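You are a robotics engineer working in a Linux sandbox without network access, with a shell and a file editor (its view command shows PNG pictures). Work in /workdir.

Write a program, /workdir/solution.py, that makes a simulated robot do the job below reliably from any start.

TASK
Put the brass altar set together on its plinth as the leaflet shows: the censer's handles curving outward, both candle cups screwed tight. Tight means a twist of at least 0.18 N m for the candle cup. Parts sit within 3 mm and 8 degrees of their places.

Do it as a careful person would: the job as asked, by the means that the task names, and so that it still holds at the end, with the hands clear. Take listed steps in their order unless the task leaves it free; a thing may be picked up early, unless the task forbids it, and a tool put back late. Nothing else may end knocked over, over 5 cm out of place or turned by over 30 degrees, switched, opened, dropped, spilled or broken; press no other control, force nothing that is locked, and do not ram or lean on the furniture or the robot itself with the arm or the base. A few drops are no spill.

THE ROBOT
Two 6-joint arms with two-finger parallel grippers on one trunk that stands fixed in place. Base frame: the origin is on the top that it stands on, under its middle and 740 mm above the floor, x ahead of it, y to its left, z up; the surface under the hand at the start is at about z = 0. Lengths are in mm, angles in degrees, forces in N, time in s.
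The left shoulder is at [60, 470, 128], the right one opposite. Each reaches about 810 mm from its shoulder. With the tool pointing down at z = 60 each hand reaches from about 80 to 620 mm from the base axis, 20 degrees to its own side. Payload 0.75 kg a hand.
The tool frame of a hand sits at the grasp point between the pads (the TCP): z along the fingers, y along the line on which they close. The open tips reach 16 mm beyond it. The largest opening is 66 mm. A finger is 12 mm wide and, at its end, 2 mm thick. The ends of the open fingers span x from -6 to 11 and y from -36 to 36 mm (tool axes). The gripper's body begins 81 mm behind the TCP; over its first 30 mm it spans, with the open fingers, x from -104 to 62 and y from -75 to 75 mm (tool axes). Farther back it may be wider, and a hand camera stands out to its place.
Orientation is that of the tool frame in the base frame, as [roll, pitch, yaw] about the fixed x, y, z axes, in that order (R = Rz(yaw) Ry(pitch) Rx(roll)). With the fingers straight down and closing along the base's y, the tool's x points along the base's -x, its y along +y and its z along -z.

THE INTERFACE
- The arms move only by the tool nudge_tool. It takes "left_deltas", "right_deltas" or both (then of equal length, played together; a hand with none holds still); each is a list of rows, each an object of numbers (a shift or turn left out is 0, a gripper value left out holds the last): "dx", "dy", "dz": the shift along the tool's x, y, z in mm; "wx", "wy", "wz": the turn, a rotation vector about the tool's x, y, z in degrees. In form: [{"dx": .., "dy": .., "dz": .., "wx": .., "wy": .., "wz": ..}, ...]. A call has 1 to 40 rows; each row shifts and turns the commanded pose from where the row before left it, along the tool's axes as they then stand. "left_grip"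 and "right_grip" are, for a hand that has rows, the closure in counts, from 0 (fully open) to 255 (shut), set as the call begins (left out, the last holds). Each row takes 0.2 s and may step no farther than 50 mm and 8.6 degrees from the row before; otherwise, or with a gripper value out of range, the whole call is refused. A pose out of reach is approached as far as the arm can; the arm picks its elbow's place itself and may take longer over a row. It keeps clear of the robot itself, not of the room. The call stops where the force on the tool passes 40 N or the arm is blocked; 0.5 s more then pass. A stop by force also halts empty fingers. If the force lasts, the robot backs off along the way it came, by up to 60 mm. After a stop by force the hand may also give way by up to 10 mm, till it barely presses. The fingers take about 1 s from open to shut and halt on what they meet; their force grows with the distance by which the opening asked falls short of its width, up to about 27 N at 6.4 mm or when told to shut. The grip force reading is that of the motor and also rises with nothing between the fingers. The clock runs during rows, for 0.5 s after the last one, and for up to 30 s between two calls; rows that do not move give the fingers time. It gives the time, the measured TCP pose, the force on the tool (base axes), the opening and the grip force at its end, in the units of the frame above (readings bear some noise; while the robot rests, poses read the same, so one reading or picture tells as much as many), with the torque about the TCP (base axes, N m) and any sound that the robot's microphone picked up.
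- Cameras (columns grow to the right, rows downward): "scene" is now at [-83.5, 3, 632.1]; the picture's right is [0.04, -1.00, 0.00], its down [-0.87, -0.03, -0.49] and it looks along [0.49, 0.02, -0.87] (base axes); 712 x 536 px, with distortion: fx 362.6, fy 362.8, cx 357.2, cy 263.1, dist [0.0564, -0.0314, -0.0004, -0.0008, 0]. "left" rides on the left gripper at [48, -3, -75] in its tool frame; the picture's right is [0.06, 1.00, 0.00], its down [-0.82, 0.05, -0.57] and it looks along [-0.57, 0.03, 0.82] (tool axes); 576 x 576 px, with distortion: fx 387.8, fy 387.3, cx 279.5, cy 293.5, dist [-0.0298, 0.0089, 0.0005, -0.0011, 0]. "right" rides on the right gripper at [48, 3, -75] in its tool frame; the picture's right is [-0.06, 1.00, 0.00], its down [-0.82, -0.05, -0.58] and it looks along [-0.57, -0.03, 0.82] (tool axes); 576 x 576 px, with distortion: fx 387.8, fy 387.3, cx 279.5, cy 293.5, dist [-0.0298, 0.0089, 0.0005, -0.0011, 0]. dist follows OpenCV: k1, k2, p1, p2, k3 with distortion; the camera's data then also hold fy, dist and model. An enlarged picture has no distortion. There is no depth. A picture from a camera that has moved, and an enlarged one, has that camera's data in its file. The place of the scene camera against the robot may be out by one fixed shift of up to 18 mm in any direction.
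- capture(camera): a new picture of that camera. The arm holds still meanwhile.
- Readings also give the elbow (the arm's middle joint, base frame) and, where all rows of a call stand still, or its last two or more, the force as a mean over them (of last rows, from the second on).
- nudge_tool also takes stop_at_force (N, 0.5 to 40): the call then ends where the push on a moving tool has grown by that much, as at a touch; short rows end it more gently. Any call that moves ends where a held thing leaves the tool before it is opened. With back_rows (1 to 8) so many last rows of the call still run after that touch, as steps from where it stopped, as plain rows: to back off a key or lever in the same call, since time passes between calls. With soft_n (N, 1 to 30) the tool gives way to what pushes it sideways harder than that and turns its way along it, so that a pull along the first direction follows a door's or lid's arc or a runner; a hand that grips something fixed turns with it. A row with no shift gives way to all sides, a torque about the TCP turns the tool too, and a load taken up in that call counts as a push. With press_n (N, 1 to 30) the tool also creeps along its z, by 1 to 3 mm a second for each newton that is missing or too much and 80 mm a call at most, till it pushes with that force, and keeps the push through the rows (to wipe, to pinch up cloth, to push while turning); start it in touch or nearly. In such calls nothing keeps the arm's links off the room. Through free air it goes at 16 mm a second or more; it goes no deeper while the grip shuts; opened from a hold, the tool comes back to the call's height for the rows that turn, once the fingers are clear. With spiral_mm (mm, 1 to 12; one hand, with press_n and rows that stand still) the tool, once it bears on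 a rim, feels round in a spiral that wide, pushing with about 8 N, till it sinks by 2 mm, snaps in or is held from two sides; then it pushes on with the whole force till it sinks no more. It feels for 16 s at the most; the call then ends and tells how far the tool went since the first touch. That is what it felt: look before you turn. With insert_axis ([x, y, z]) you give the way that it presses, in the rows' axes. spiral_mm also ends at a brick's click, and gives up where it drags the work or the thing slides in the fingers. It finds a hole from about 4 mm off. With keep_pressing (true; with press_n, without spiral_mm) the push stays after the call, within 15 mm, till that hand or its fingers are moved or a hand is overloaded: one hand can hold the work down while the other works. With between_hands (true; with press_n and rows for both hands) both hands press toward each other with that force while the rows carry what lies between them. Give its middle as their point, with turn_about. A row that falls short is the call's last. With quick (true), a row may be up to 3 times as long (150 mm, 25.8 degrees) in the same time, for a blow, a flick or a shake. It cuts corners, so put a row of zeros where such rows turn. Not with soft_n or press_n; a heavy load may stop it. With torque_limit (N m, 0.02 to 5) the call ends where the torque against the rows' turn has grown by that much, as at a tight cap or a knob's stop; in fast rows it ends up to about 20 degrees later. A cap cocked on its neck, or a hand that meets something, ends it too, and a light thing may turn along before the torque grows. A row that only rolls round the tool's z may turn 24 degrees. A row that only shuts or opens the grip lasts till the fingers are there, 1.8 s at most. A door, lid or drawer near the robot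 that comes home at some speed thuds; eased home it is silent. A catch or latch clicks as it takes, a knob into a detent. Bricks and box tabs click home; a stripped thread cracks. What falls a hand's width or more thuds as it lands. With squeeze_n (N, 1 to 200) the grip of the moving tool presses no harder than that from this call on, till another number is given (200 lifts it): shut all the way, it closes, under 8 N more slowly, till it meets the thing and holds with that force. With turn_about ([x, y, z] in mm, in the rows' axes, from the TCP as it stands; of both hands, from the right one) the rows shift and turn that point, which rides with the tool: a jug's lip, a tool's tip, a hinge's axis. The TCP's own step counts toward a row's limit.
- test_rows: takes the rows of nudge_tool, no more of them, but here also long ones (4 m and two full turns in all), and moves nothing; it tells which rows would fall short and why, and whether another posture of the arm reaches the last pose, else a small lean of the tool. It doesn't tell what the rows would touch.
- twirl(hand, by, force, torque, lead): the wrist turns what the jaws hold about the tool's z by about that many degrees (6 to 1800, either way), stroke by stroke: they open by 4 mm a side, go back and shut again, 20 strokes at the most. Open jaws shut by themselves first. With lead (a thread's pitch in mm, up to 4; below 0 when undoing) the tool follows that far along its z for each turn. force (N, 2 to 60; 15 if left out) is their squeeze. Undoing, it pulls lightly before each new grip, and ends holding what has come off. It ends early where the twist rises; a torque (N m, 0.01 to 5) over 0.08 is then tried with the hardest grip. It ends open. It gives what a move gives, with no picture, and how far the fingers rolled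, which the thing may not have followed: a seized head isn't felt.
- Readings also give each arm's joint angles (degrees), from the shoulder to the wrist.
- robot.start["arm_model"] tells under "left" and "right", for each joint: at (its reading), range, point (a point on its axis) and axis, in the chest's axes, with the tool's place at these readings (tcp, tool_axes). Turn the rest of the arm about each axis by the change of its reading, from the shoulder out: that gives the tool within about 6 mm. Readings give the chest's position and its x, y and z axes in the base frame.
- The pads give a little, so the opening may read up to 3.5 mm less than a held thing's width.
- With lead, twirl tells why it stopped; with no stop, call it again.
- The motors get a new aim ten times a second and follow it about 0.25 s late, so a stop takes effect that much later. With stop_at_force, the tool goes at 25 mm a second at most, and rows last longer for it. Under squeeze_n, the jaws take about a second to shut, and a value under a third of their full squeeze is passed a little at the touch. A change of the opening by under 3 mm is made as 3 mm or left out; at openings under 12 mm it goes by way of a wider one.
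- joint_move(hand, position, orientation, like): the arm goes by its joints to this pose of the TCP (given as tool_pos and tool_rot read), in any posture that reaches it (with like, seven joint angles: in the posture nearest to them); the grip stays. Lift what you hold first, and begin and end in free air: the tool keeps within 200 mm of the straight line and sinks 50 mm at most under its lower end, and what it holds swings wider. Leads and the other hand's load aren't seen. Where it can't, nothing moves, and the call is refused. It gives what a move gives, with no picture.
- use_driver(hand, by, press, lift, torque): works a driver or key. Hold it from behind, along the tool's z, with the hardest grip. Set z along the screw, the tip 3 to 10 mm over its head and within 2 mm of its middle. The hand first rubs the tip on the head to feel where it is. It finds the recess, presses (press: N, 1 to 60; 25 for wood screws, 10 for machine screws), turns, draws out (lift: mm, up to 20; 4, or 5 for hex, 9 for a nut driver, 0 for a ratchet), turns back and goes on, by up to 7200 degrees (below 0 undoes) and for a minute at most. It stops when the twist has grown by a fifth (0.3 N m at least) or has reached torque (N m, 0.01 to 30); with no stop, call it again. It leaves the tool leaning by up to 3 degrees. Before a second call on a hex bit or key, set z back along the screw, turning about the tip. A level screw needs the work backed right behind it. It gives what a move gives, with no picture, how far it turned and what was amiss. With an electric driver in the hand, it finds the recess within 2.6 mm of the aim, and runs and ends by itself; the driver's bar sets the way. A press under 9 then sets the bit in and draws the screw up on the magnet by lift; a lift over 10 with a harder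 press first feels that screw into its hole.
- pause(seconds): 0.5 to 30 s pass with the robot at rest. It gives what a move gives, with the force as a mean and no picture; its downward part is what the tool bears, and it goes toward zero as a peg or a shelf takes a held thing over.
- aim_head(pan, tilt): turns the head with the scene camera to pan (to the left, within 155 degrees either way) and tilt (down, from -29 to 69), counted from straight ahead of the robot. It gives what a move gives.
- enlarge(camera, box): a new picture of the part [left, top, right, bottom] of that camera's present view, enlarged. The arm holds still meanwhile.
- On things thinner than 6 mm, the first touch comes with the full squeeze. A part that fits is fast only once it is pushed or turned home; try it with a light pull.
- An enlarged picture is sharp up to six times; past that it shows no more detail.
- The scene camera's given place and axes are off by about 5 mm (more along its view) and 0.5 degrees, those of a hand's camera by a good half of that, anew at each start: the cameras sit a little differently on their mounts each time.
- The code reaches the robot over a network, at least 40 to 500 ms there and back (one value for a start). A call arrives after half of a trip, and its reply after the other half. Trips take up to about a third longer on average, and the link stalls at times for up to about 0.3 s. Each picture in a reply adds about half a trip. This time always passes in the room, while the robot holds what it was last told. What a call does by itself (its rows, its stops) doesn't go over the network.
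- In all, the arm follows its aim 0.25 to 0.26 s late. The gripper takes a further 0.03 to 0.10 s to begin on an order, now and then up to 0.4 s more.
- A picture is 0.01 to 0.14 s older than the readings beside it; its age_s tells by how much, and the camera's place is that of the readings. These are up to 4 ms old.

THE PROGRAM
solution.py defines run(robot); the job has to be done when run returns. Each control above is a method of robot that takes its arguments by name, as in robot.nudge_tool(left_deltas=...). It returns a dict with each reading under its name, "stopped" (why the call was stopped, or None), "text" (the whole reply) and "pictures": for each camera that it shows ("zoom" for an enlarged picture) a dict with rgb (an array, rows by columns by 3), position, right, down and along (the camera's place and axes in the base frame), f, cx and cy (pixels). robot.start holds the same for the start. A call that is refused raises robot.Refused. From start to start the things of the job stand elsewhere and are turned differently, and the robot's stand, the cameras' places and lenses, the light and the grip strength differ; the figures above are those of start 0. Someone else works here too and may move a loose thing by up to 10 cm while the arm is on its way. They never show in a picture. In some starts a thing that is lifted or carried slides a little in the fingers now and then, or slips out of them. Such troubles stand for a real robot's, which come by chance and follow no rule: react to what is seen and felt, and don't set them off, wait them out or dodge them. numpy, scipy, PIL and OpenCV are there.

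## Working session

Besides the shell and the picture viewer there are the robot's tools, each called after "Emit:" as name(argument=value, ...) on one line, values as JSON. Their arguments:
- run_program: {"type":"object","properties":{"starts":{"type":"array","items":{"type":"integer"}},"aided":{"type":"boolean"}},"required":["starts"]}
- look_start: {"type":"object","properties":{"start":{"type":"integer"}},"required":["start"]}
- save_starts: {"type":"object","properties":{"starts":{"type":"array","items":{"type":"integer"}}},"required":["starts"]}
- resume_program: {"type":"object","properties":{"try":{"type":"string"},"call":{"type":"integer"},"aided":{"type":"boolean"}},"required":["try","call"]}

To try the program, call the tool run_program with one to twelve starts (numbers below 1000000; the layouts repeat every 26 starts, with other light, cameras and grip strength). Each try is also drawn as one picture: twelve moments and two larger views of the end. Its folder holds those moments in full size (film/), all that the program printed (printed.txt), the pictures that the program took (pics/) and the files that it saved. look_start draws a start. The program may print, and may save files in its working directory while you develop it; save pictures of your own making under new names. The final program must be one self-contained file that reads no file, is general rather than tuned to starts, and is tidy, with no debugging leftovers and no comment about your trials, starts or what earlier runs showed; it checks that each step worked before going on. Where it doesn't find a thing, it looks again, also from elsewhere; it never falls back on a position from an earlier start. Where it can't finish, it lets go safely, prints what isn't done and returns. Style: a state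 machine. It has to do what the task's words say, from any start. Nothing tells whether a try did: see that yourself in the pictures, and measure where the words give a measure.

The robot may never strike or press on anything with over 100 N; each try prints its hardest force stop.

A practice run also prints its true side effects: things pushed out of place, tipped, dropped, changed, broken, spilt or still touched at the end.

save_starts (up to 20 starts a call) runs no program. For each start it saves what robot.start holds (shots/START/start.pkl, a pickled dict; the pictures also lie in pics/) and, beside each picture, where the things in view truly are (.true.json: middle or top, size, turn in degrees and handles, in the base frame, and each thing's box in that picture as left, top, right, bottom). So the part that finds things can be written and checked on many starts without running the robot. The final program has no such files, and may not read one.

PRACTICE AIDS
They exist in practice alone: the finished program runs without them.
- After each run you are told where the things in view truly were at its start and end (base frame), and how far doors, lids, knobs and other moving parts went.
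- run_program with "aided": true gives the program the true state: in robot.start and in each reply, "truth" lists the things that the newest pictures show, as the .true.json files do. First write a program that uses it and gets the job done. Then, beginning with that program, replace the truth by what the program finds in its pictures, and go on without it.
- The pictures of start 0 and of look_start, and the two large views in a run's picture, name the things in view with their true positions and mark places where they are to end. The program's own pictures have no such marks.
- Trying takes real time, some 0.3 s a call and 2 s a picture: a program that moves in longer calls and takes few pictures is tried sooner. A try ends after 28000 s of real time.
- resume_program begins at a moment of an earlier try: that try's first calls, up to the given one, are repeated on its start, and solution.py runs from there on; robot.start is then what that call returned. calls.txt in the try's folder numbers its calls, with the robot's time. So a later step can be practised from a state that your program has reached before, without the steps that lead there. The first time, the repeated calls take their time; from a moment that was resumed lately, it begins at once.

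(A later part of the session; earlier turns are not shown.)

```bash
cd /workdir && cat src/d_arm.py
```

```text
from c_vision import *


# ---------------------------------------------------------------- the arms

class Trouble(Exception):
    """A step did not go as planned."""


UPPER_ARM = np.array([59.55, 0.0, 300.0])
FOREARM, WRIST_TO_TOOL = 300.0, 199.8
JOINT_LIMITS = np.array([(-165, -92, 38, -165, 18, -165), (165, 62, 168, 165, 120, 165)], float)
JOINT_STOPS = JOINT_LIMITS + [[-9], [5.5]]
MOST_TRIM = np.array([0.3, 0.7, 1.0, 0.5, 0.6, 0.5])
ARM_BASE = Mesh("black", lathe([(104, -128), (104, -118), (70, -54), (55, 30)], 16), spacing=8)
UPPER_LINK = Mesh("black", stack([(z, -35, x, -52, 52) for z, x in ((-30, 35), (240, 35), (270, 90), (335, 90))]), spacing=15)
FORE_LINK = Mesh("black", loft([(70, 100, -30), (70, 90, 130), (60, 80, 330)]), spacing=15)

# How far things may be from where they are read: the joints, the shoulder's place and tilt, two lengths, the tool.
LINKAGE_SIGMA = [2.5] * 6 + [2.5] * 3 + [0.6] * 2 + [2.5] * 2 + [1.2] * 3
SLACK_SIGMA = [0.4] * 3 + [0.12] * 3
MOUNT_SIGMA = [2.5, 2.5, 5.0] + [0.3] * 3


def link_poses(joints, lengths=(0.0, 0.0)):
    """The upper arm, the forearm and the tool, seen from the shoulder."""
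    a, s, e, r, p, t = np.moveaxis(joints, -1, 0)
    upper = spin("z", a) @ spin("y", s)
    fore = upper @ shift(UPPER_ARM[0], 0, UPPER_ARM[2] + lengths[0]) @ spin("y", e)
    wrist = fore @ shift(z=FOREARM + lengths[1]) @ spin("z", r) @ spin("y", p) @ spin("z", t)
    return upper, fore, wrist @ shift(z=WRIST_TO_TOOL)


def joints_for(T):
    """The joint angles for tool poses seen from the shoulder; the arm is stretched where they are out of reach."""
    wrist = T[..., :3, 3] - WRIST_TO_TOOL * T[..., :3, 2]
    upper, offset = np.linalg.norm(UPPER_ARM), np.arctan2(UPPER_ARM[0], UPPER_ARM[2])
    bend = np.arccos(np.clip((np.sum(wrist ** 2, axis=-1) - upper ** 2 - FOREARM ** 2) / (2 * upper * FOREARM), -1, 1))
    lean = np.arctan2(np.hypot(wrist[..., 0], wrist[..., 1]), wrist[..., 2])
    lean = lean - np.arctan2(FOREARM * np.sin(bend), upper + FOREARM * np.cos(bend))
    a, s, e = heading(wrist), np.degrees(lean - offset), np.degrees(bend + offset)
    M = inverse(spin("z", a) @ spin("y", s + e)) @ T
    p = np.degrees(np.arccos(np.clip(M[..., 2, 2], -1, 1)))
    return np.stack([a, s, e, heading(M[..., :2, 2]), p, 180 - heading(M[..., 2, :2]) % 360], axis=-1)


def strain(joints):
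    """A cost that grows towards the joints' limits and is infinite beyond them."""
    room = np.minimum(joints - JOINT_LIMITS[0], JOINT_LIMITS[1] - joints)
    cost = np.sum(np.maximum(1 - room / (20, 20, 25, 60, 20, 30), 0) ** 2, axis=-1)
    return np.where(room.min(axis=-1) < 0, np.inf, cost)


class Linkage(Frame):
    """Where the tool is, given the joints' readings and the small errors of the arm."""

    size = len(LINKAGE_SIGMA)

    def __init__(self, shoulder):
        super().__init__(shoulder)
        self.shoulder, self.joints, self.errors = shoulder, np.zeros(6), np.zeros(self.size)

    def poses(self, joints, errors=None):
        errors = self.errors if errors is None else errors
        base = self.shoulder @ from_twist(np.r_[errors[6:11], 0])
        upper, fore, tool = link_poses(joints + errors[:6], errors[11:13])
        return base @ upper, base @ fore, base @ tool @ pose(p=errors[13:])

    def solve(self, T):
        """The readings at which the tool truly has the given poses."""
        base = self.shoulder @ from_twist(np.r_[self.errors[6:11], 0])
        wanted = joints_for(inverse(base) @ T @ pose(p=-self.errors[13:]))
        longer = link_poses(wanted, self.errors[11:13])[2]
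        return 2 * wanted - joints_for(longer) - self.errors[:6]

    def turn(self, joints):
        self.joints, self.T, self.known_levers = joints, self.poses(joints)[2], None

    def move(self, step):
        levers = self.known_levers
        self.errors = self.errors + step
        self.turn(self.joints)
        self.known_levers = levers

    def levers(self):
        if self.known_levers is None:
            moved = np.array([self.poses(self.joints, self.errors + step)[2] for step in np.eye(self.size) * 0.01])
            self.known_levers = to_twist(inverse(self.T) @ moved).T / 0.01
        return self.known_levers


class Arm:
    """One arm: its frames and bodies, and how it is moved despite the play of its joints."""

    def __init__(self, robot, side, belief):
        self.robot, self.side, self.belief = robot, side, belief
        self.shoulder = pose(p=np.add(robot.start["chest position"], robot.start["arm_model"][side]["point"][1]).round())
        self.linkage = Linkage(self.shoulder)
        self.tool = Frame(np.eye(4), self.linkage)
        self.links = [Body(ARM_BASE, self.shoulder), Body(UPPER_LINK, np.eye(4)), Body(FORE_LINK, np.eye(4))]
        self.fingers = [Body(mesh, np.eye(4), self.tool) for mesh in FINGER_ENDS + FINGER_ROOTS]
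        self.bodies = self.links + self.fingers + [Body(HAND, np.eye(4), self.tool)]
        mount = inverse(self.read_pose(robot.start)) @ camera_pose(robot.start["pictures"][side])
        self.camera = Camera(robot, side, mount, self.tool)
        for frame, sigma in ((self.linkage, LINKAGE_SIGMA), (self.tool, SLACK_SIGMA), (self.camera, MOUNT_SIGMA)):
            belief.reset(frame, sigma)
        self.take(robot.start)
        self.aim, self.aim_known = self.joints, False
        self.trim = np.zeros((2, 6))
        self.load, self.shut = None, False

    @property
    def joints(self):
        return self.linkage.joints

    @property
    def pose(self):
        return self.tool.world

    @property
    def pinching(self):
        return self.shut and self.opening > 2

    @property
    def twist(self):
        """The torque that resists a clockwise turn about the vertical, from its share in the wrist's last joint."""
        return np.dot(self.reply[self.side + "_torque"], self.pose[:3, 2]) / self.pose[2, 2]

    def read_pose(self, reply):
        turn = Rotation.from_euler("xyz", reply[self.side + "_tool_rot"], degrees=True)
        return pose(turn.as_matrix(), reply[self.side + "_tool_pos"])

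    def place_fingers(self, opening):
        for finger, sign in zip(self.fingers, (1, -1, 1, -1)):
            finger.T = shift(y=sign * opening / 2)

    def take(self, reply):
        self.reply, self.opening = reply, reply[self.side + "_opening"]
        self.place_fingers(self.opening)
        joints = joints_for(inverse(self.shoulder) @ self.read_pose(reply))
        self.belief.fade(self.tool, np.exp(-np.linalg.norm(joints - self.joints) / 60), SLACK_SIGMA)
        self.linkage.turn(joints)
        self.links[1].T, self.links[2].T, _ = self.linkage.poses(joints)

    def solve(self, T):
        return self.linkage.solve(T @ inverse(self.tool.T))

    def call(self, control, **arguments):
        """Runs one of the robot's controls; a stop or a refusal is trouble."""
        try:
            self.take(getattr(self.robot, control)(**arguments))
        except self.robot.Refused as refusal:
            raise Trouble(f"{control} was refused: {refusal}")
        if self.reply["stopped"]:
            self.aim, self.aim_known = self.joints, False
            raise Trouble(f"the {self.side} arm was stopped: {self.reply['stopped']}")

    def play_band(self, joints):
        """How far the aim leads each joint while it turns backwards, and while it turns forwards."""
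        reach = (spin("y", joints[1])[0, :3] @ UPPER_ARM + FOREARM * np.sin(np.radians(joints[1] + joints[2]))) / 400
        return self.trim + [(-0.12, -0.1 - 2.1 * reach, -0.6, -0.17, -0.27, -0.17),
                            (0.14, 0.55 - 0.85 * reach, 0.3, 0.17, 0.2, 0.15)]

    def regain(self):
        """Gives the arm an absolute aim where it stands, since rows only add to the last aim."""
        aim = self.joints + self.play_band(self.joints).mean(0)
        T = self.shoulder @ link_poses(aim)[2]
        with suppress(Trouble):
            self.call("joint_move", hand=self.side, position=T[:3, 3].tolist(), like=self.reply[self.side + "_joint angles"],
                      orientation=Rotation.from_matrix(T[:3, :3]).as_euler("xyz", degrees=True).tolist())
            self.aim = aim
        self.aim_known = True

    def follow(self, path, still=1):
        """Takes the joints through the given readings, one to a row, and tells which way each went last."""
        if not self.aim_known:
            self.regain()
        aims, last, lead, ways = [self.aim], self.joints, self.aim - self.joints, np.zeros(6, int)
        for joints in path:
            moving = np.abs(joints - last) > 0.04
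            ways, last = np.where(moving, np.sign(joints - last), ways), np.where(moving, joints, last)
            backwards, forwards = self.play_band(joints)
            aim = joints + np.select([ways > 0, ways < 0], [forwards, backwards], lead)
            distance, angle = gap(*link_poses(np.array([aims[-1], aim]))[2])
            aims += list(np.linspace(aims[-1], aim, 2 + int(max(distance / 42, angle / 7.5)))[1:])
        poses = link_poses(np.array(aims + aims[-1:] * still))[2]
        rows = [dict(zip(("dx", "dy", "dz", "wx", "wy", "wz"), row))
                for row in to_twist(inverse(poses[:-1]) @ poses[1:]).tolist()]
        for first in range(0, len(rows), 40):
            self.call("nudge_tool", **{self.side + "_deltas": rows[first:first + 40]})
            self.aim = aims[min(first + 40, len(aims) - 1)]
        if gap(*link_poses(np.array([self.joints, last]))[2])[0] > 25:
            self.aim_known = False
            raise Trouble(f"the {self.side} arm has not followed its way")
        return ways

    def line(self, start, goal, pace):
        """Readings that take the tool straight from one pose to another, so many millimetres apart."""
        distance, angle = gap(start, goal)
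        steps = 1 + int(max(distance, 4 * angle) / pace)
        return self.solve(np.array([blend(start, goal, f) for f in np.arange(1, steps + 1) / steps]))

    @staticmethod
    def sweep(corners, pace, ease=True):
        """Readings that lead through corners, the tool at most so many millimetres apart, gently at both ends."""
        dense = np.vstack([np.linspace(a, b, 12, endpoint=False) for a, b in zip(corners, corners[1:])] + [corners[-1]])
        poses = link_poses(dense)[2]
        distance, angle = gap(poses[:-1], poses[1:])
        steps = np.maximum.reduce([distance, 4.5 * angle, 4.5 * np.abs(np.diff(dense, axis=0)).max(1)])
        along = np.r_[0, np.cumsum(steps)]
        ramp = np.cumsum(np.minimum(pace, (4 if ease else pace) * 1.7 ** np.arange(200.0).clip(0, 20)))
        half = np.r_[ramp[ramp < along[-1] / 2 - 2], along[-1] / 2]
        places = np.r_[half, along[-1] - half[-2::-1], along[-1]]
        return np.array([np.interp(places, along, column) for column in dense.T]).T

    def can_glide(self, start, goal):
        path = self.line(start, goal, 5)
        return np.all((path > JOINT_STOPS[0]) & (path < JOINT_STOPS[1]))

    def backed(self, T, distance):
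        """The tool pose drawn back along the fingers, by the distance or as far as the joints allow."""
        poses = (T @ shift(z=-back) for back in np.arange(distance, 0, -8))
        return next((goal for goal in poses if self.can_glide(T, goal)), T)

    def glide(self, goal, pace=4.0, free=True):
        """Moves the tool straight to a pose; in free air, what it misses by improves the play bands."""
        if not self.can_glide(blend(self.pose, goal, 0.8), goal):
            raise Trouble(f"the {self.side} arm cannot go straight there")
        path = self.line(self.pose, goal, pace)
        ways = self.follow(path)
        if free:
            self.trim += np.clip(path[-1] - self.joints, -1, 1) * np.where(ways == [[-1], [1]], 0.4, 0.15 * np.abs(ways))
            self.trim = np.clip(self.trim, -MOST_TRIM, MOST_TRIM)

    def settle(self, goal, point=PINCH, tolerance=0.5, tries=6):
        """Glides until a point of the tool is close enough to where the goal has it, and tells how close."""
        for attempt in range(tries + 1):
            miss = apply(goal, point) - apply(self.pose, point)
            miss = np.linalg.norm(miss * (1, 1, 0.3))
            if attempt == tries or miss < tolerance * (1 + 0.15 * attempt) and gap(goal, self.pose)[1] < 1:
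                return miss
            self.glide(goal)

    def grip(self, opening):
        counts, self.shut = int(np.clip(255 * (1 - opening / FULL_OPENING), 0, 255)), opening == 0
        self.call("nudge_tool", **{self.side + "_deltas": [{"dx": 0.0}], self.side + "_grip": counts})
```

```bash
cd /workdir && cat src/e_world.py
```

```text
from d_arm import *


# ---------------------------------------------------------------- what is where

CAMERA_POLE = Body(Mesh("black", skin([lathe([(r, z)], 12)[0] + (x, 0, 0) for r, x, z in (
    (60, 0, 0), (60, 0, 20), (38, -9, 21), (38, -200, 450))]), spacing=15), np.eye(4))
PLINTH_TOP = 26.0
ON_THE_TABLE = (0.0, 0.0, 0.15, 0.25, 0.25, 0.0)
PERCHED = (0.0, 0.0, 8.0, 10.0, 10.0, 0.0)
SHOVED_SIGMA = (35.0, 35.0, 0.0, 0.0, 0.0, 6.0)
NUDGED_SIGMA = (0.4, 0.4, 0.0, 0.0, 0.0, 0.1)
SEATED_SIGMA = (0.4, 0.4, 2.0, 1.5, 1.5, 2.0)
RELEASED_SIGMA = np.array([1.0, 1.0, 2.0, 1.5, 1.5, 2.0])
RATTLE_SIGMA = (0.25, 0.25, 0.1, 0.2, 0.2, 0.4)
PICTURE_SIGMA = (0.1, 0.1, 0.1, 0.04, 0.04, 0.04)
Guess = namedtuple("Guess", "score kind pose")


class Thing(Body):
    """A thing that pictures have shown; quality tells how well it matched them."""

    def __init__(self, kind, T):
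        super().__init__(kind.mesh, T)
        self.kind, self.quality = kind, 0.0


def overlap(a, b):
    """Whether two bodies come close as seen from above."""
    if np.linalg.norm((a.middle - b.middle)[:2]) > a.mesh.radius + b.mesh.radius:
        return False
    first, second = (apply(body.world, body.mesh.cloud)[:, :2] for body in (a, b))
    return KDTree(second).query(first[::5])[0].min() < 3


def nearest_copy(kind, wanted, present):
    """The pose that looks like the wanted one and takes the least turn from the present one."""
    if kind.round:
        return pose(swing(present[:3, 2], wanted[:3, 2]) @ present[:3, :3], wanted[:3, 3])
    copies = wanted @ kind.copies
    return copies[np.argmin(gap(copies, present)[1])]


class World:
    """The arms, the things on the table, and the looking that keeps track of them."""

    def __init__(self, robot):
        self.robot, self.belief = robot, Belief()
        self.arms = [Arm(robot, side, self.belief) for side in ("left", "right")]
        stand = Frame(np.eye(4))
        self.head = Frame(np.eye(4), stand)
        self.eye = Camera(robot, "scene", np.eye(4), self.head)
        self.belief.reset(stand, (8, 8, 8, 0.05, 0.05, 0.05))
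        self.belief.reset(self.eye, (4, 4, 6, 0.5, 0.5, 0.5))
        self.things, self.seated = [], {}

    @property
    def bodies(self):
        return self.things + [body for arm in self.arms for body in arm.bodies] + [CAMERA_POLE]

    @property
    def plinth(self):
        return next(iter(self.all_of(PLINTH)), None)

    def all_of(self, kind):
        return [thing for thing in self.things if thing.kind is kind]

    def loose(self, kind=None):
        return [thing for thing in self.things if thing.parent is None and thing.kind in ([kind] if kind else PARTS)]

    def add(self, kind, T):
        """Adds a thing that lies on the table or, where it overlaps another, perhaps on that."""
        thing = Thing(kind, T)
        perched = kind in PARTS and any(overlap(thing, other) for other in self.things if other.kind is not LEAFLET)
        self.things.append(thing)
        self.belief.reset(thing, np.add(PERCHED if perched else ON_THE_TABLE, (15, 15, 0, 0, 0, 6)), pose(p=thing.middle))
        return thing

    def forget(self, thing):
        """Drops a thing, and all that it bears, from what is known."""
        for other in [other for other in self.things if thing in other.chain()]:
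            self.things.remove(other)
            self.belief.forget(other)
        self.seated = {name: part for name, part in self.seated.items() if part in self.things}

    def attach(self, thing, parent, T, sigma, axes=None):
        """Puts a thing at a pose in the world, from where it moves with the parent."""
        thing.parent, thing.T = parent, inverse(parent.world) @ T if parent else T
        self.belief.reset(thing, sigma, axes)

    def bearer(self, name):
        return self.seated[PLACES[name].bearer] if PLACES[name].bearer else self.plinth

    def seat(self, name):
        return self.bearer(name).world @ PLACES[name].seat

    def open_places(self, kind):
        """The empty places for a kind of part whose bearers are there."""
        return [name for name, place in PLACES.items() if place.kind is kind and name not in self.seated
                and self.plinth and place.bearer in (None, *self.seated)]

    def offset(self, name, part):
        """The shift and the turn of a part from a seat."""
        return to_twist(inverse(nearest_copy(part.kind, self.seat(name), part.world)) @ part.world)

    def sits(self, name, part):
        """Whether a part is down in a seat, with no corner of its underside left on the rim."""
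        T, mesh = from_twist(self.offset(name, part)), part.mesh
        highest = apply(T, mesh.vertices[mesh.vertices[:, 2] < 0.1])[:, 2].max()
        aside = np.hypot(*(apply(T, mesh.middle) - mesh.middle)[:2])
        return -3 - THREAD * (part.kind is CUP) < highest < 3 and aside < 5 and gap(T, np.eye(4))[1] < 10

    def engaged(self, part):
        """How far a part has to rise to be free of the seat that it may be in."""
        offsets = {name: self.offset(name, part) for name in self.open_places(part.kind)}
        return max([0] + [PLACES[name].depth - offset[2] for name, offset in offsets.items() if np.hypot(*offset[:2]) < 12])

    def take_in(self, name, part):
        """From now on the part is taken to be in the seat, which holds it sideways."""
        T = nearest_copy(part.kind, self.seat(name), part.world) @ shift(z=self.offset(name, part)[2])
        self.attach(part, self.bearer(name), T, SEATED_SIGMA)
        self.seated[name] = part

    # ------------------------------------------------------------ pictures

    def overview(self):
        picture = self.robot.capture(camera="scene")["pictures"]["scene"]
        self.head.T = camera_pose(picture)
        return View(picture, self.eye)

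    def look(self, views, watched, reach=None):
        """Corrects the belief from the views, and tells which of the watched bodies they bear out."""
        for view in views:
            view.frame = Frame(np.eye(4), view.frame)
            self.belief.reset(view.frame, PICTURE_SIGMA)
        saved, shares = self.belief.save(), {}
        sightings = [(view, body) for body in watched for view in views if view.shows(body)]
        while sightings:
            fit = Fit(self.belief, sightings, self.bodies, reach)
            shares = {body: fit.agreement(body) for _, body in sightings}
            shares = {body: share for body, (share, count) in shares.items() if count >= 10}
            worst = min(shares, key=shares.get, default=None)
            if worst is None or shares[worst] > 0.5:
                break
            self.belief.restore(saved)
            sightings, shares = [(view, body) for view, body in sightings if body is not worst], {}
        for view in views:
            self.belief.forget(view.frame)
        return list(shares)

    def look_at_set(self, views, parts):
        """Looks at the plinth, what is on it and some parts, which are sought more widely if they are not seen."""
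        for thing in [self.plinth, *self.seated.values()]:
            self.belief.loosen(thing, RATTLE_SIGMA if thing.parent else NUDGED_SIGMA)
        watched = dict.fromkeys([*parts, self.plinth, *self.seated.values()])
        seen = self.look(views, watched)
        missed = [part for part in parts if part not in seen]
        for part in missed:
            self.belief.loosen(part, RELEASED_SIGMA * 2.5)
        return self.look(views, watched) if missed else seen

    def locate_camera(self, arm):
        """Finds how a hand's camera sits on its mount from where it sees the dark fingers at two openings."""
        shifts = np.mgrid[-12:13:1.5, -12:13:1.5, -15:16:1.5].reshape(3, -1).T
        views, scores = {}, np.zeros(len(shifts))
        for opening in (20.4, FULL_OPENING):
            arm.grip(opening)
            view = views[opening] = arm.camera.view()
            for finger in arm.fingers[:2]:
                points, normals, outline = edge_samples(view, finger, arm.fingers)
                pixels = view.pixels(apply(inverse(arm.camera.world) @ finger.world, points[outline]) - shifts[:, None])
                inside, outside = (view.sample(pixels + side * normals[outline]).max(2) + 12 for side in (-5, 5))
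                scores += np.tanh(np.log(outside / inside) / 0.3).sum(1)
        arm.camera.move(np.r_[shifts[scores.argmax()], 0, 0, 0])
        for opening, view in views.items():
            arm.place_fingers(opening)
            self.look([view], arm.fingers[:2], 7)

    # ------------------------------------------------------------ finding things

    def survey(self, view):
        """Identifies what is new in a view."""
        if not self.all_of(LEAFLET):
            self.find_leaflet(view)
        for kind in (PLINTH, BLOCK):
            for blob in [] if self.all_of(kind) else self.evidence(view, kind.mesh.material).blobs(600)[:2]:
                if self.identify(view, blob, [kind]):
                    break
        tried = []
        for _ in range(30):
            blobs = [blob for blob in self.evidence(view, "brass").blobs(150)
                     if not any(np.abs(blob.mean(0) - pixel).max() < 2 for pixel in tried)]
            if not blobs or all(len(self.all_of(kind)) >= kind.count for kind in PARTS):
                break
            tried.append(blobs[0].mean(0))
            part = self.identify(view, blobs[0], PARTS)
            for name in self.open_places(part.kind) if part else []:
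                if self.sits(name, part):
                    self.take_in(name, part)

    def drop_vanished(self, view):
        """Forgets the things that a view no longer shows where they were, and tells which."""
        things = self.loose() + self.all_of(BLOCK) + list(self.seated.values())
        vanished = [thing for thing in things if self.support(view, thing) < (0.25 if thing.parent else 0.4)]
        for thing in vanished:
            self.forget(thing)
        return vanished

    def follow_plinth(self, view):
        """Makes sure of the plinth's place, in case it has been moved."""
        for sigma in (NUDGED_SIGMA, SHOVED_SIGMA):
            self.belief.loosen(self.plinth, sigma)
            if self.plinth in self.look([view], [self.plinth, *self.seated.values()]):
                return
        self.forget(self.plinth)

    def evidence(self, view, material, zoom=1.0):
        """What the view shows of a material, apart from the known bodies."""
        hiding = [body for body in self.bodies if body.mesh.material in (material, "black", "brass", "paper")]
        evidence = Evidence(view, material, hiding, min(1.0, zoom))
        if material != "brass":
            evidence.tone[Evidence(view, "brass", [], evidence.zoom).tone > 0.45] = 0
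        return evidence

    def support(self, view, thing):
        """How much of a thing's colour the view shows where the thing should be visible."""
        points = apply(thing.world, thing.mesh.sparse)
        pixels = view.project(points)
        pixels = pixels[view.holds(pixels)]
        index = view.cast(self.bodies, pixels)[0]
        columns, rows = np.round(pixels[index == self.bodies.index(thing)]).astype(int).T
        tones = cv2.dilate(view.tones[thing.mesh.material], np.ones((3, 3)))[rows, columns]
        tones = tones[(tones > 0) | (view.tones["grey"][rows, columns] < 0)]
        return tones.mean() if len(tones) > 0.3 * len(points) else 1.0

    def find_leaflet(self, view):
        """The leaflet stands facing the robot. It is as pale as the wall, so it is found by the edges of its lower part."""
        half, front = LEAFLET.mesh.high[:2]
        lower = np.linspace((-half, front - 3, 5), (half, front - 3, 5), 15)
        side = np.linspace((half, front - 3, 5), (half, front - 28, 44), 6)
        edges = np.vstack([lower, side, side * (-1, 1, 1)])
        inward = np.repeat([(0, -6, 9), (-9, 0, 0), (9, 0, 0)], (15, 6, 6), axis=0)
        x, y, yaw = np.mgrid[440:780:8, -200:340:8, 82:99:4].reshape(3, -1)
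        poses, tone = shift(x, y) @ spin("z", yaw), self.evidence(view, "paper").tone
        inside, outside = (cv2.remap(tone, view.project(points @ poses[:, :3, :3].transpose(0, 2, 1) + poses[:, None, :3, 3])
                                     .astype(np.float32), None, cv2.INTER_LINEAR) for points in (edges + inward, edges - inward))
        scores = np.mean(inside - outside, axis=1)
        if scores.max() > 0.5:
            view = copy.copy(view)
            view.frame = Frame(view.frame.world)
            Fit(self.belief, [(view, self.add(LEAFLET, poses[scores.argmax()]))], self.bodies, 7)

    def identify(self, view, blob, kinds):
        """Finds the kind and pose that best explain a patch of colour, and adds that thing."""
        points = view.on_level(blob, 20)
        extent = np.linalg.norm(points - points.mean(0), axis=1).max()
        close = view.camera.closeup(points.mean(0), extent + 50)
        best = None
        for rests in ("steady", "fallen"):
            guesses = self.guesses(close, view, blob, kinds, rests)
            for guess in map(partial(self.refine, close), guesses):
                best = guess if best is None or guess.score > best.score else best
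            if best and best.score > 0.85:
                break
        if best is None or best.score < 0.55:
            return None
        thing = self.add(best.kind, best.pose)
        thing.quality = best.score
        Fit(self.belief, [(close, thing)], self.bodies, 4)
        if len(self.all_of(best.kind)) > best.kind.count:
            self.forget(min(self.loose(best.kind), key=lambda part: part.quality))
        return thing if thing in self.things else None

    def guesses(self, close, view, blob, kinds, rests):
        """The likeliest few ways in which things of the given kinds can lie to give that silhouette."""
        points = view.on_level(blob, 20)
        scale = close.scale(points.mean(0))
        extent = np.linalg.norm(points - points.mean(0), axis=1).max()
        evidence = self.evidence(close, kinds[0].mesh.material, min(1.0, 45 / extent) / scale)
        over_plinth = self.plinth and np.all(np.abs(
            apply(inverse(self.plinth.world), view.on_level(blob.mean(0), PLINTH_TOP + 10))) < PLINTH.mesh.high + 15)
        found = []
        for kind in kinds:
            found += [Guess(evidence.match(kind.mesh, T, 3 * scale)[0], kind, T) for T in map(self.seat, self.open_places(kind))]
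            for rest, floor in itertools.product(getattr(kind, rests), (0, PLINTH_TOP) if over_plinth else (0,)):
                rest = shift(z=floor) @ rest
                height = apply(rest, kind.mesh.middle)[2]
                x, y, _ = view.on_level(blob.mean(0), height)
                pixel, tried = close.project((x, y, height)), []
                for yaw in range(0, 360 // len(kind.copies) if abs(rest[2, 2]) > 0.99 else 360, 15 if kind.round else 10):
                    T = shift(x, y) @ spin("z", yaw) @ rest
                    score, offset = evidence.match(kind.mesh, T, (18 + 0.7 * abs(extent - kind.mesh.radius)) * scale)
                    tried.append(Guess(score, kind, pose(p=close.on_level(pixel + offset, height) - (x, y, height)) @ T))
                scores = np.array([guess.score for guess in tried])
                peaks = (scores >= np.roll(scores, 1)) & (scores >= np.roll(scores, -1))
                found += itertools.compress(tried, peaks)
        found.sort(key=lambda guess: -guess.score)
        return [guess for guess in found[:4] if guess.score > max(0.5, found[0].score - 0.35)]

    def refine(self, view, guess):
        """Fits a guess to the edges in a view and scores it from 0 to 1, leaving the belief as it was."""
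        saved = self.belief.save()
        scale = view.scale(guess.pose[:3, 3])
        evidence = self.evidence(view, guess.kind.mesh.material, 1.5 / scale)
        thing = self.add(guess.kind, guess.pose)
        fit = Fit(self.belief, [(view, thing)], self.bodies, max(7, (3 + 0.06 * thing.mesh.radius) * scale))
        score = 0.5 * fit.agreement()[0] + 0.25 * evidence.match(thing.mesh, thing.world, 0)[0]
        refined = Guess(score, guess.kind, thing.world)
        self.things.remove(thing)
        self.belief.restore(saved)
        return refined
```

```bash
cd /workdir && cat src/f_planner.py
```

```text
from e_world import *


# ---------------------------------------------------------------- room to move

HAND_CORNERS = HAND.vertices
FINGER_CORNERS = np.vstack([mesh.vertices for mesh in (FINGER_ENDS[0], FINGER_ROOTS[0])])


def height_of_hand(poses, opening):
    """How high the fingers and the gripper's body are above the table at tool poses."""
    up, fingers = poses[..., 2, :], FINGER_CORNERS + (0, opening / 2, 0)
    return [(up[..., :3] @ corners.T).min(-1) + up[..., 3]
            for corners in (np.vstack([fingers, fingers * (1, -1, 1)]), HAND_CORNERS)]


def home_of(arm):
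    """Where an idle hand waits: out of the way, with its camera on the middle of the table."""
    y = arm.shoulder[1, 3]
    return shift(300, y, 280) @ spin("z", -78 * np.sign(y)) @ spin("y", 168)


class Room:
    """Tells how much room an arm has among everything else."""

    def __init__(self, world, arm, ignoring=(), adding=()):
        self.arm = arm
        ignoring = [arm.load, *arm.bodies[1:], *ignoring]
        points = np.vstack([apply(body.world, body.mesh.cloud) for body in (*world.bodies, *adding) if body not in ignoring])
        self.points = points[points[:, 2] > 1.5]
        self.tree = KDTree(self.points, balanced_tree=False)

    def near(self, T, middle, radius):
        found = self.tree.query_ball_point(apply(T, middle), radius, return_sorted=False)
        return apply(inverse(T), self.points[found])

    def at(self, T, closed, opened):
        """The room, up to 30 mm, of the fingers between two openings and of the rest of the arm."""
        fingers, hand = height_of_hand(T, opened)
        fingers = min(fingers, finger_distances(self.near(T, (0, 0, -30), 100), closed, opened).min(initial=30))
        hand = min(hand, hand_distances(self.near(T, (-20, 0, -125), 135)).min(initial=30))
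        forearm = apply(self.arm.linkage.poses(self.arm.solve(T))[1], np.linspace((0, 0, 0), (0, 0, FOREARM + 20), 9))
        return fingers, min(hand, self.tree.query(forearm, distance_upper_bound=90)[0].min() - 50)

    def in_transit(self, T):
        """The least room of the fingers as they are, the arm and what it holds."""
        fingers, hand = self.at(T, self.arm.opening, self.arm.opening)
        room, load = min(fingers, hand - 5), self.arm.load
        if load:
            points = apply(T @ load.T, load.mesh.sparse)
            room = min(room, points[:, 2].min(), self.tree.query(points, distance_upper_bound=32)[0].min() - 2)
        return room

    def penalty(self, poses, width):
        """The cost of how near the hand comes to things at the poses, as it opens or closes on the width."""
        fingers, hand = np.min([self.at(T, width, opening_for(width)) for T in poses], axis=0)
        return np.inf if fingers < 0.8 or hand < 7 else max(0, 1.5 - fingers / 4) ** 2 + max(0, 2 - hand / 12) ** 2

    def raised(self, T, height):
        """Readings for the pose lifted to a height, drawn in or pushed out as far as the arm needs."""
        T = shift(z=max(height - T[2, 3], 0)) @ T
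        outward = unit((T[:3, 3] - self.arm.shoulder[:3, 3]) * (1, 1, 0))
        options = self.arm.solve(pose(p=np.outer([0, -20, 20, -40, 40, -70, -110], outward)) @ T)
        return options[np.argmax(np.isfinite(strain(options)))]

    def way(self, start, goal, margin):
        """The readings at the corners of the lowest clear way between two tool poses, or None."""
        ends = self.arm.solve(np.array([start, goal]))
        rooms = [self.in_transit(T) - 1.5 for T in (start, goal)]
        low, high = sorted((start[2, 3], goal[2, 3]))
        for height in [low, *(high + rise for rise in (0, 30, 60, 100, 150, 210))]:
            corners = [ends[0], *(self.raised(T, height) for T in (start, goal) if T[2, 3] < height - 1), ends[1]]
            if np.isinf(strain(np.array(corners[1:-1] or [JOINT_LIMITS.mean(0)]))).any():
                continue
            poses = self.arm.linkage.poses(self.arm.sweep(corners, 12, ease=False))[2]
            tapers = [room + margin * gap(poses, T)[0] / 90 for room, T in zip(rooms, (start, goal))]
            needed = np.minimum(margin, np.minimum(*tapers))
            order = np.argsort(np.arange(len(poses)) % 5, kind="stable")
            if all(self.in_transit(poses[k]) >= needed[k] for k in order):
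                return corners
        return None


# ---------------------------------------------------------------- choosing grasps

TAKE, SEAT, SET_DOWN, OFFER, RECEIVE = "take", "seat", "set down", "offer", "receive"
HOVER = 12.0
# A handle is light enough to be turned into line by pads that close on it askew.
SKEWS = [pose(p=PINCH - 2 * UP) @ from_twist((0, 0, 0, 13 * x, 0, 13 * z)) @ pose(p=-PINCH)
         for x, z in itertools.product((-1, 0, 1), repeat=2) if x or z]
Move = namedtuple("Move", "action arm subject part_pose tool_pose width")
Stroke = namedtuple("Stroke", "arm grasp first middle last")


def standoff(mesh, grasp):
    """How far the open hand stays back from a grasp so as to be clear of the part and see it."""
    return float(np.clip(FINGERTIP + 14 - apply(inverse(grasp), mesh.vertices)[:, 2].min(), 45, 95))


def free_spots(world, part, count=10):
    """Places on the table, between the arms, that leave room for a part and a hand."""
    bodies = [body for body in world.things + [CAMERA_POLE] if body is not part]
    tree = KDTree(np.vstack([apply(body.world, body.mesh.cloud)[:, :2] for body in bodies]))
    grid = np.mgrid[100:480:15, -330:331:15].reshape(2, -1).T.astype(float)
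    room = tree.query(grid)[0] - np.linalg.norm(part.mesh.high[:2])
    merit = np.where(room > 28, np.minimum(room, 70) - np.abs(grid[:, 1]) / 8 - np.abs(grid[:, 0] - 230) / 10, -np.inf)
    spots = []
    while len(spots) < count and np.isfinite(merit.max()):
        spots.append(grid[merit.argmax()])
        merit[np.linalg.norm(grid - spots[-1], axis=1) < 90] = -np.inf
    return np.reshape(spots, (-1, 2))


def way_to_let_go(world, arm):
    """A move that sets the held part down as it hangs, or None."""
    room, part, moves = Room(world, arm), arm.load, []
    for spot, yaw in itertools.product(free_spots(world, part), range(0, 360, 30)):
        T = spin("z", yaw) @ arm.pose
        fingers, hand = height_of_hand(T, opening_for(arm.opening))
        lowest = min(apply(T @ part.T, part.mesh.vertices)[:, 2].min(), fingers - 2, hand - 9)
        T = shift(*spot - apply(T @ part.T, part.mesh.middle)[:2], -lowest) @ T
        cost = strain(arm.solve(np.array([T, shift(z=25) @ T]))).max() + room.penalty([T], arm.opening)
        moves.append((cost, Move(SET_DOWN, arm, None, T @ part.T, T, arm.opening)))
    cost, move = min(moves, key=lambda pair: pair[0], default=(np.inf, None))
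    return move if np.isfinite(cost) else None


def best_stroke(world, cup):
    """The arm, the grasp and the range of clockwise turns that do best for screwing a cup on, or None."""
    point, width = CUP.pinches[0].point, CUP.pinches[0].width
    grasps = [pose(p=np.negative(point)) @ T for T in CUP.grasps.poses if T[2, 2] < -0.6 and T[1, 1] > 0]
    turns, best, best_merit = np.arange(720, 0, -10), None, 0
    for arm, other in itertools.permutations(world.arms):
        room = Room(world, arm, [cup] + other.bodies[1:])
        for grasp in grasps:
            tools = pose(p=apply(cup.world, point)) @ spin("z", turns[:36]) @ grasp
            rooms = (room.at(T, width, opening_for(width)) if cost < 1.3 else (0, 0)
                     for T, cost in zip(tools, strain(arm.solve(tools))))
            free = [fingers > 6 and hand > 14 for fingers, hand in rooms] * 2
            for clear, run in itertools.groupby(zip(free, turns), key=lambda pair: pair[0]):
                run = [turn for _, turn in run][:25]
                merit, middle = clear * (run[0] - run[-1]) * grasp[2, 2] ** 2, run[len(run) // 2]
                entry = arm.solve(tools[(720 - middle) // 10 % 36] @ shift(z=-45))
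                if merit > best_merit and run[0] - run[-1] >= 30 and np.isfinite(strain(entry)):
                    best, best_merit = Stroke(arm, grasp, run[0], middle, run[-1]), merit
    return best


class Route:
    """The cheapest chain of moves that brings one of some parts to one of some places, or else to a free spot.

    It is a shortest path in a graph whose nodes are holds and resting poses. An edge's cost is at first
    hopeful; the room that the hand has is only measured for the edges of the best chain so far."""

    GOAL, START = 0, 1

    def __init__(self, world, parts, places, shunned=(), foreseen=()):
        self.world, self.parts, self.kind, self.shunned, self.foreseen = world, parts, parts[0].kind, shunned, foreseen
        self.grasps, self.nodes, self.batches, self.rooms = self.kind.grasps, 2, [], {}
        holder = next((arm for arm in world.arms if arm.load is parts[0]), None)
        if holder:
            held = inverse(parts[0].T)
            like = self.nearest_grasp(held)
            self.grasps = Grasps(*(np.r_[known, [new]] for known, new in zip(self.grasps, (
                self.turn @ held, self.grasps.widths[like], 0))))
        every = np.arange(len(self.grasps.poses))
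        self.holds = {arm: self.new_nodes(len(every)) for arm in world.arms}
        if holder:
            self.holds[holder][-1] = self.START
        for arm, holds in self.holds.items():
            for part in [] if holder else parts:
                self.link(TAKE, arm, part, part.world @ self.kind.copies[:, None], every, self.START, holds)
            for name in places:
                self.link(SEAT, arm, name, world.seat(name) @ self.kind.copies[:, None], every, holds, self.GOAL)
        self.cost, self.moves = self.search()
        if self.cost > 4:
            self.link_regrasps(every, final=not places)
            if places:
                self.link_handovers(like if holder else None)
            if self.kind is HANDLE and not holder:
                self.link_skews(every)
            self.cost, self.moves = self.search()

    def nearest_grasp(self, held):
        """The listed grasp most like the one that the hand has; the part's symmetry may turn it."""
        distance, angle = gap(self.kind.copies[:, None] @ held, self.grasps.poses)
        turn, like = np.unravel_index(np.argmin(distance + angle), angle.shape)
        self.turn = self.kind.copies[turn]
        return like

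    def new_nodes(self, count):
        self.nodes += count
        return np.arange(self.nodes - count, self.nodes)

    def link(self, action, arm, subject, part_poses, grasps, sources, targets, extra=0.0):
        """Adds an edge for each pose of the part and grasp that the arm can reach; tells which those are."""
        tools = part_poses @ self.grasps.poses[grasps]
        shape = tools.shape[:-2]
        chosen = tools[..., 2, 2] < (0.35 if action in (OFFER, RECEIVE) else -0.3)
        if action in (TAKE, RECEIVE):
            chosen &= grasps < len(self.kind.grasps.poses)
        tools, part_poses = tools[chosen], np.broadcast_to(part_poses, shape + (4, 4))[chosen]
        grasps, sources, targets, extra = (np.broadcast_to(v, shape)[chosen] for v in (grasps, sources, targets, extra))
        rise = PLACES[subject].depth + HOVER if action == SEAT else 25
        costs = np.max([strain(arm.solve(T)) for T in (tools, tools @ shift(z=-50), shift(z=rise) @ tools)], axis=0)
        lean = angle_between(tools[:, :3, 2], -UP)
        costs = costs + 0.3 + extra + (lean / (120 if action in (OFFER, RECEIVE) else 45)) ** 2
        costs += (action in (TAKE, RECEIVE)) * self.grasps.costs[grasps]
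        fingers, hand = height_of_hand(tools, opening_for(self.grasps.widths.max()))
        costs[(fingers < -5) | (hand < 7)] = np.inf
        for shunned in self.shunned:
            if shunned.action == action and shunned.arm is arm:
                distance, angle = gap(tools, shunned.tool_pose)
                costs += 2.0 * ((distance < 25) & (angle < 25))
        kept = np.isfinite(costs)
        self.batches.append(dict(action=action, arm=arm, subject=subject, part_poses=part_poses[kept],
                                 grasps=grasps[kept], sources=sources[kept], targets=targets[kept],
                                 costs=costs[kept], judged=set()))
        chosen[chosen] = kept
        return chosen

    def link_skews(self, every):
        """Edges that take a part a little askew; their pose of the part is the one that it gets in the hand."""
        poses = self.grasps.poses
        for (arm, holds), part, skew in itertools.product(self.holds.items(), self.parts, SKEWS):
            self.link(TAKE, arm, part, part.world @ poses @ skew @ inverse(poses), every, self.START, holds, 1.5)

    def link_regrasps(self, every, final):
        """Edges that set the part down on the table and, unless that is final, take it again."""
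        rests = np.array([spin("z", yaw) @ rest for rest in self.kind.steady
                          for yaw in range(0, 360 // len(self.kind.copies) if rest[2, 2] > 0.99 else 360, 30)])
        spots = free_spots(self.world, self.parts[0])
        poses = (shift(spots[:, :1], spots[:, 1:]) @ rests).reshape(-1, 1, 1, 4, 4) @ self.kind.copies[:, None]
        level = np.abs((poses @ self.grasps.poses)[..., 2, 1]) < 0.2
        station, turn, grasps = np.nonzero(level)
        nodes, poses = self.new_nodes(len(poses))[station], poses[station, turn, 0]
        for arm, holds in self.holds.items():
            self.link(SET_DOWN, arm, None, poses, grasps, holds[grasps], self.GOAL if final else nodes, 2.0)
            self.link(TAKE, arm, None, poses, grasps, nodes, holds[grasps])

    def link_handovers(self, like):
        """Edges that pass the part from hand to hand."""
        if self.kind.handovers is None:
            return
        gives, takes, turns, costs = self.kind.handovers
        if like is not None:
            pairs = np.r_[np.arange(len(gives)), np.flatnonzero(gives == like)]
            gives = np.r_[gives, np.full(len(pairs) - len(gives), len(self.grasps.poses) - 1)]
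            takes, turns, costs = takes[pairs], turns[pairs], costs[pairs]
        poses = np.array([pose(p=point) @ spin("z", yaw) @ spin("x", tilt) @ spin("y", nod)
                          for point in ((190, 0, 170), (200, 0, 240)) for yaw in range(0, 360, 30)
                          for tilt in (-60, -30, 0, 30, 60) for nod in (-45, 0, 45)])
        offers, pair_offer = np.unique(gives, return_inverse=True)
        for giver, taker in itertools.permutations(self.world.arms):
            nodes = self.new_nodes(len(poses) * len(offers)).reshape(len(poses), -1)
            possible = self.link(OFFER, giver, None, poses[:, None], offers, self.holds[giver][offers], nodes, 2.5)
            station, pair = np.nonzero(possible[:, pair_offer])
            self.link(RECEIVE, taker, None, poses[station] @ turns[pair], takes[pair],
                      nodes[station, pair_offer[pair]], self.holds[taker][takes[pair]], costs[pair])

    def move(self, batch, k):
        T, grasp = batch["part_poses"][k], batch["grasps"][k]
        return Move(batch["action"], batch["arm"], batch["subject"], T, T @ self.grasps.poses[grasp], self.grasps.widths[grasp])

    def penalty(self, move):
        """What the nearness of other things adds to a move's cost."""
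        moved = move.subject if move.action == TAKE and move.subject else self.parts[0] if len(self.parts) == 1 else None
        if (move.arm, moved) not in self.rooms:
            others = [body for arm in self.world.arms if arm is not move.arm for body in arm.bodies[1:]]
            self.rooms[move.arm, moved] = Room(self.world, move.arm, [moved] + others, self.foreseen)
        poses = [move.tool_pose @ shift(z=-back) for back in (0, 20, 45)]
        if move.action == SEAT:
            poses.append(shift(z=PLACES[move.subject].depth / 2 + HOVER) @ move.tool_pose)
        return self.rooms[move.arm, moved].penalty(poses, move.width)

    def search(self):
        """The cost and the moves of the best chain whose edges have all been judged."""
        if not self.batches:
            return np.inf, []
        sources, targets, costs = (np.concatenate([b[key] for b in self.batches]) for key in ("sources", "targets", "costs"))
        firsts = np.cumsum([0] + [len(batch["costs"]) for batch in self.batches])
        order = np.argsort(sources, kind="stable")
        nodes, starts = np.unique(sources[order], return_index=True)
        leaving = dict(zip(nodes, np.split(order, starts[1:])))
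        for _ in range(1500 if len(order) else 0):
            to_go = np.full(self.nodes, np.inf)
            to_go[self.GOAL] = 0
            ranked_costs, ranked_targets = costs[order], targets[order]
            for _ in range(6):
                to_go[nodes] = np.minimum.reduceat(ranked_costs + to_go[ranked_targets], starts)
            if np.isinf(to_go[self.START]):
                break
            chain, node = [], self.START
            while node != self.GOAL:
                edge = leaving[node][np.argmin(costs[leaving[node]] + to_go[targets[leaving[node]]])]
                number = np.searchsorted(firsts, edge, side="right") - 1
                chain.append((edge, self.batches[number], edge - firsts[number]))
                node = targets[edge]
            hopeful = [(edge, batch, k) for edge, batch, k in chain if k not in batch["judged"]]
            for edge, batch, k in hopeful:
                batch["judged"].add(k)
                costs[edge] = batch["costs"][k] = costs[edge] + self.penalty(self.move(batch, k))
            if sum(costs[edge] for edge, _, _ in chain) < to_go[self.START] + 0.15:
                return to_go[self.START], [self.move(batch, k) for _, batch, k in chain]
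        return np.inf, []


def rescue(world):
    """The moves that bring to a free spot a part which the growing set would hem in, if there is one."""
    seats = {None: world.plinth.world}
    for name, place in PLACES.items():
        seats[name] = seats[place.bearer] @ place.seat
    for part in world.loose():
        if np.all(np.abs(apply(inverse(world.plinth.world), part.middle)) < PLINTH.mesh.high + 110):
            foreseen = [Body(place.kind.mesh, seats[name]) for name, place in PLACES.items()
                        if PARTS.index(place.kind) <= PARTS.index(part.kind)]
            now, later = Route(world, [part], []), Route(world, [part], [], foreseen=foreseen)
            if later.cost > max(now.cost + 1.5, 6):
                return now.moves
    return []
```

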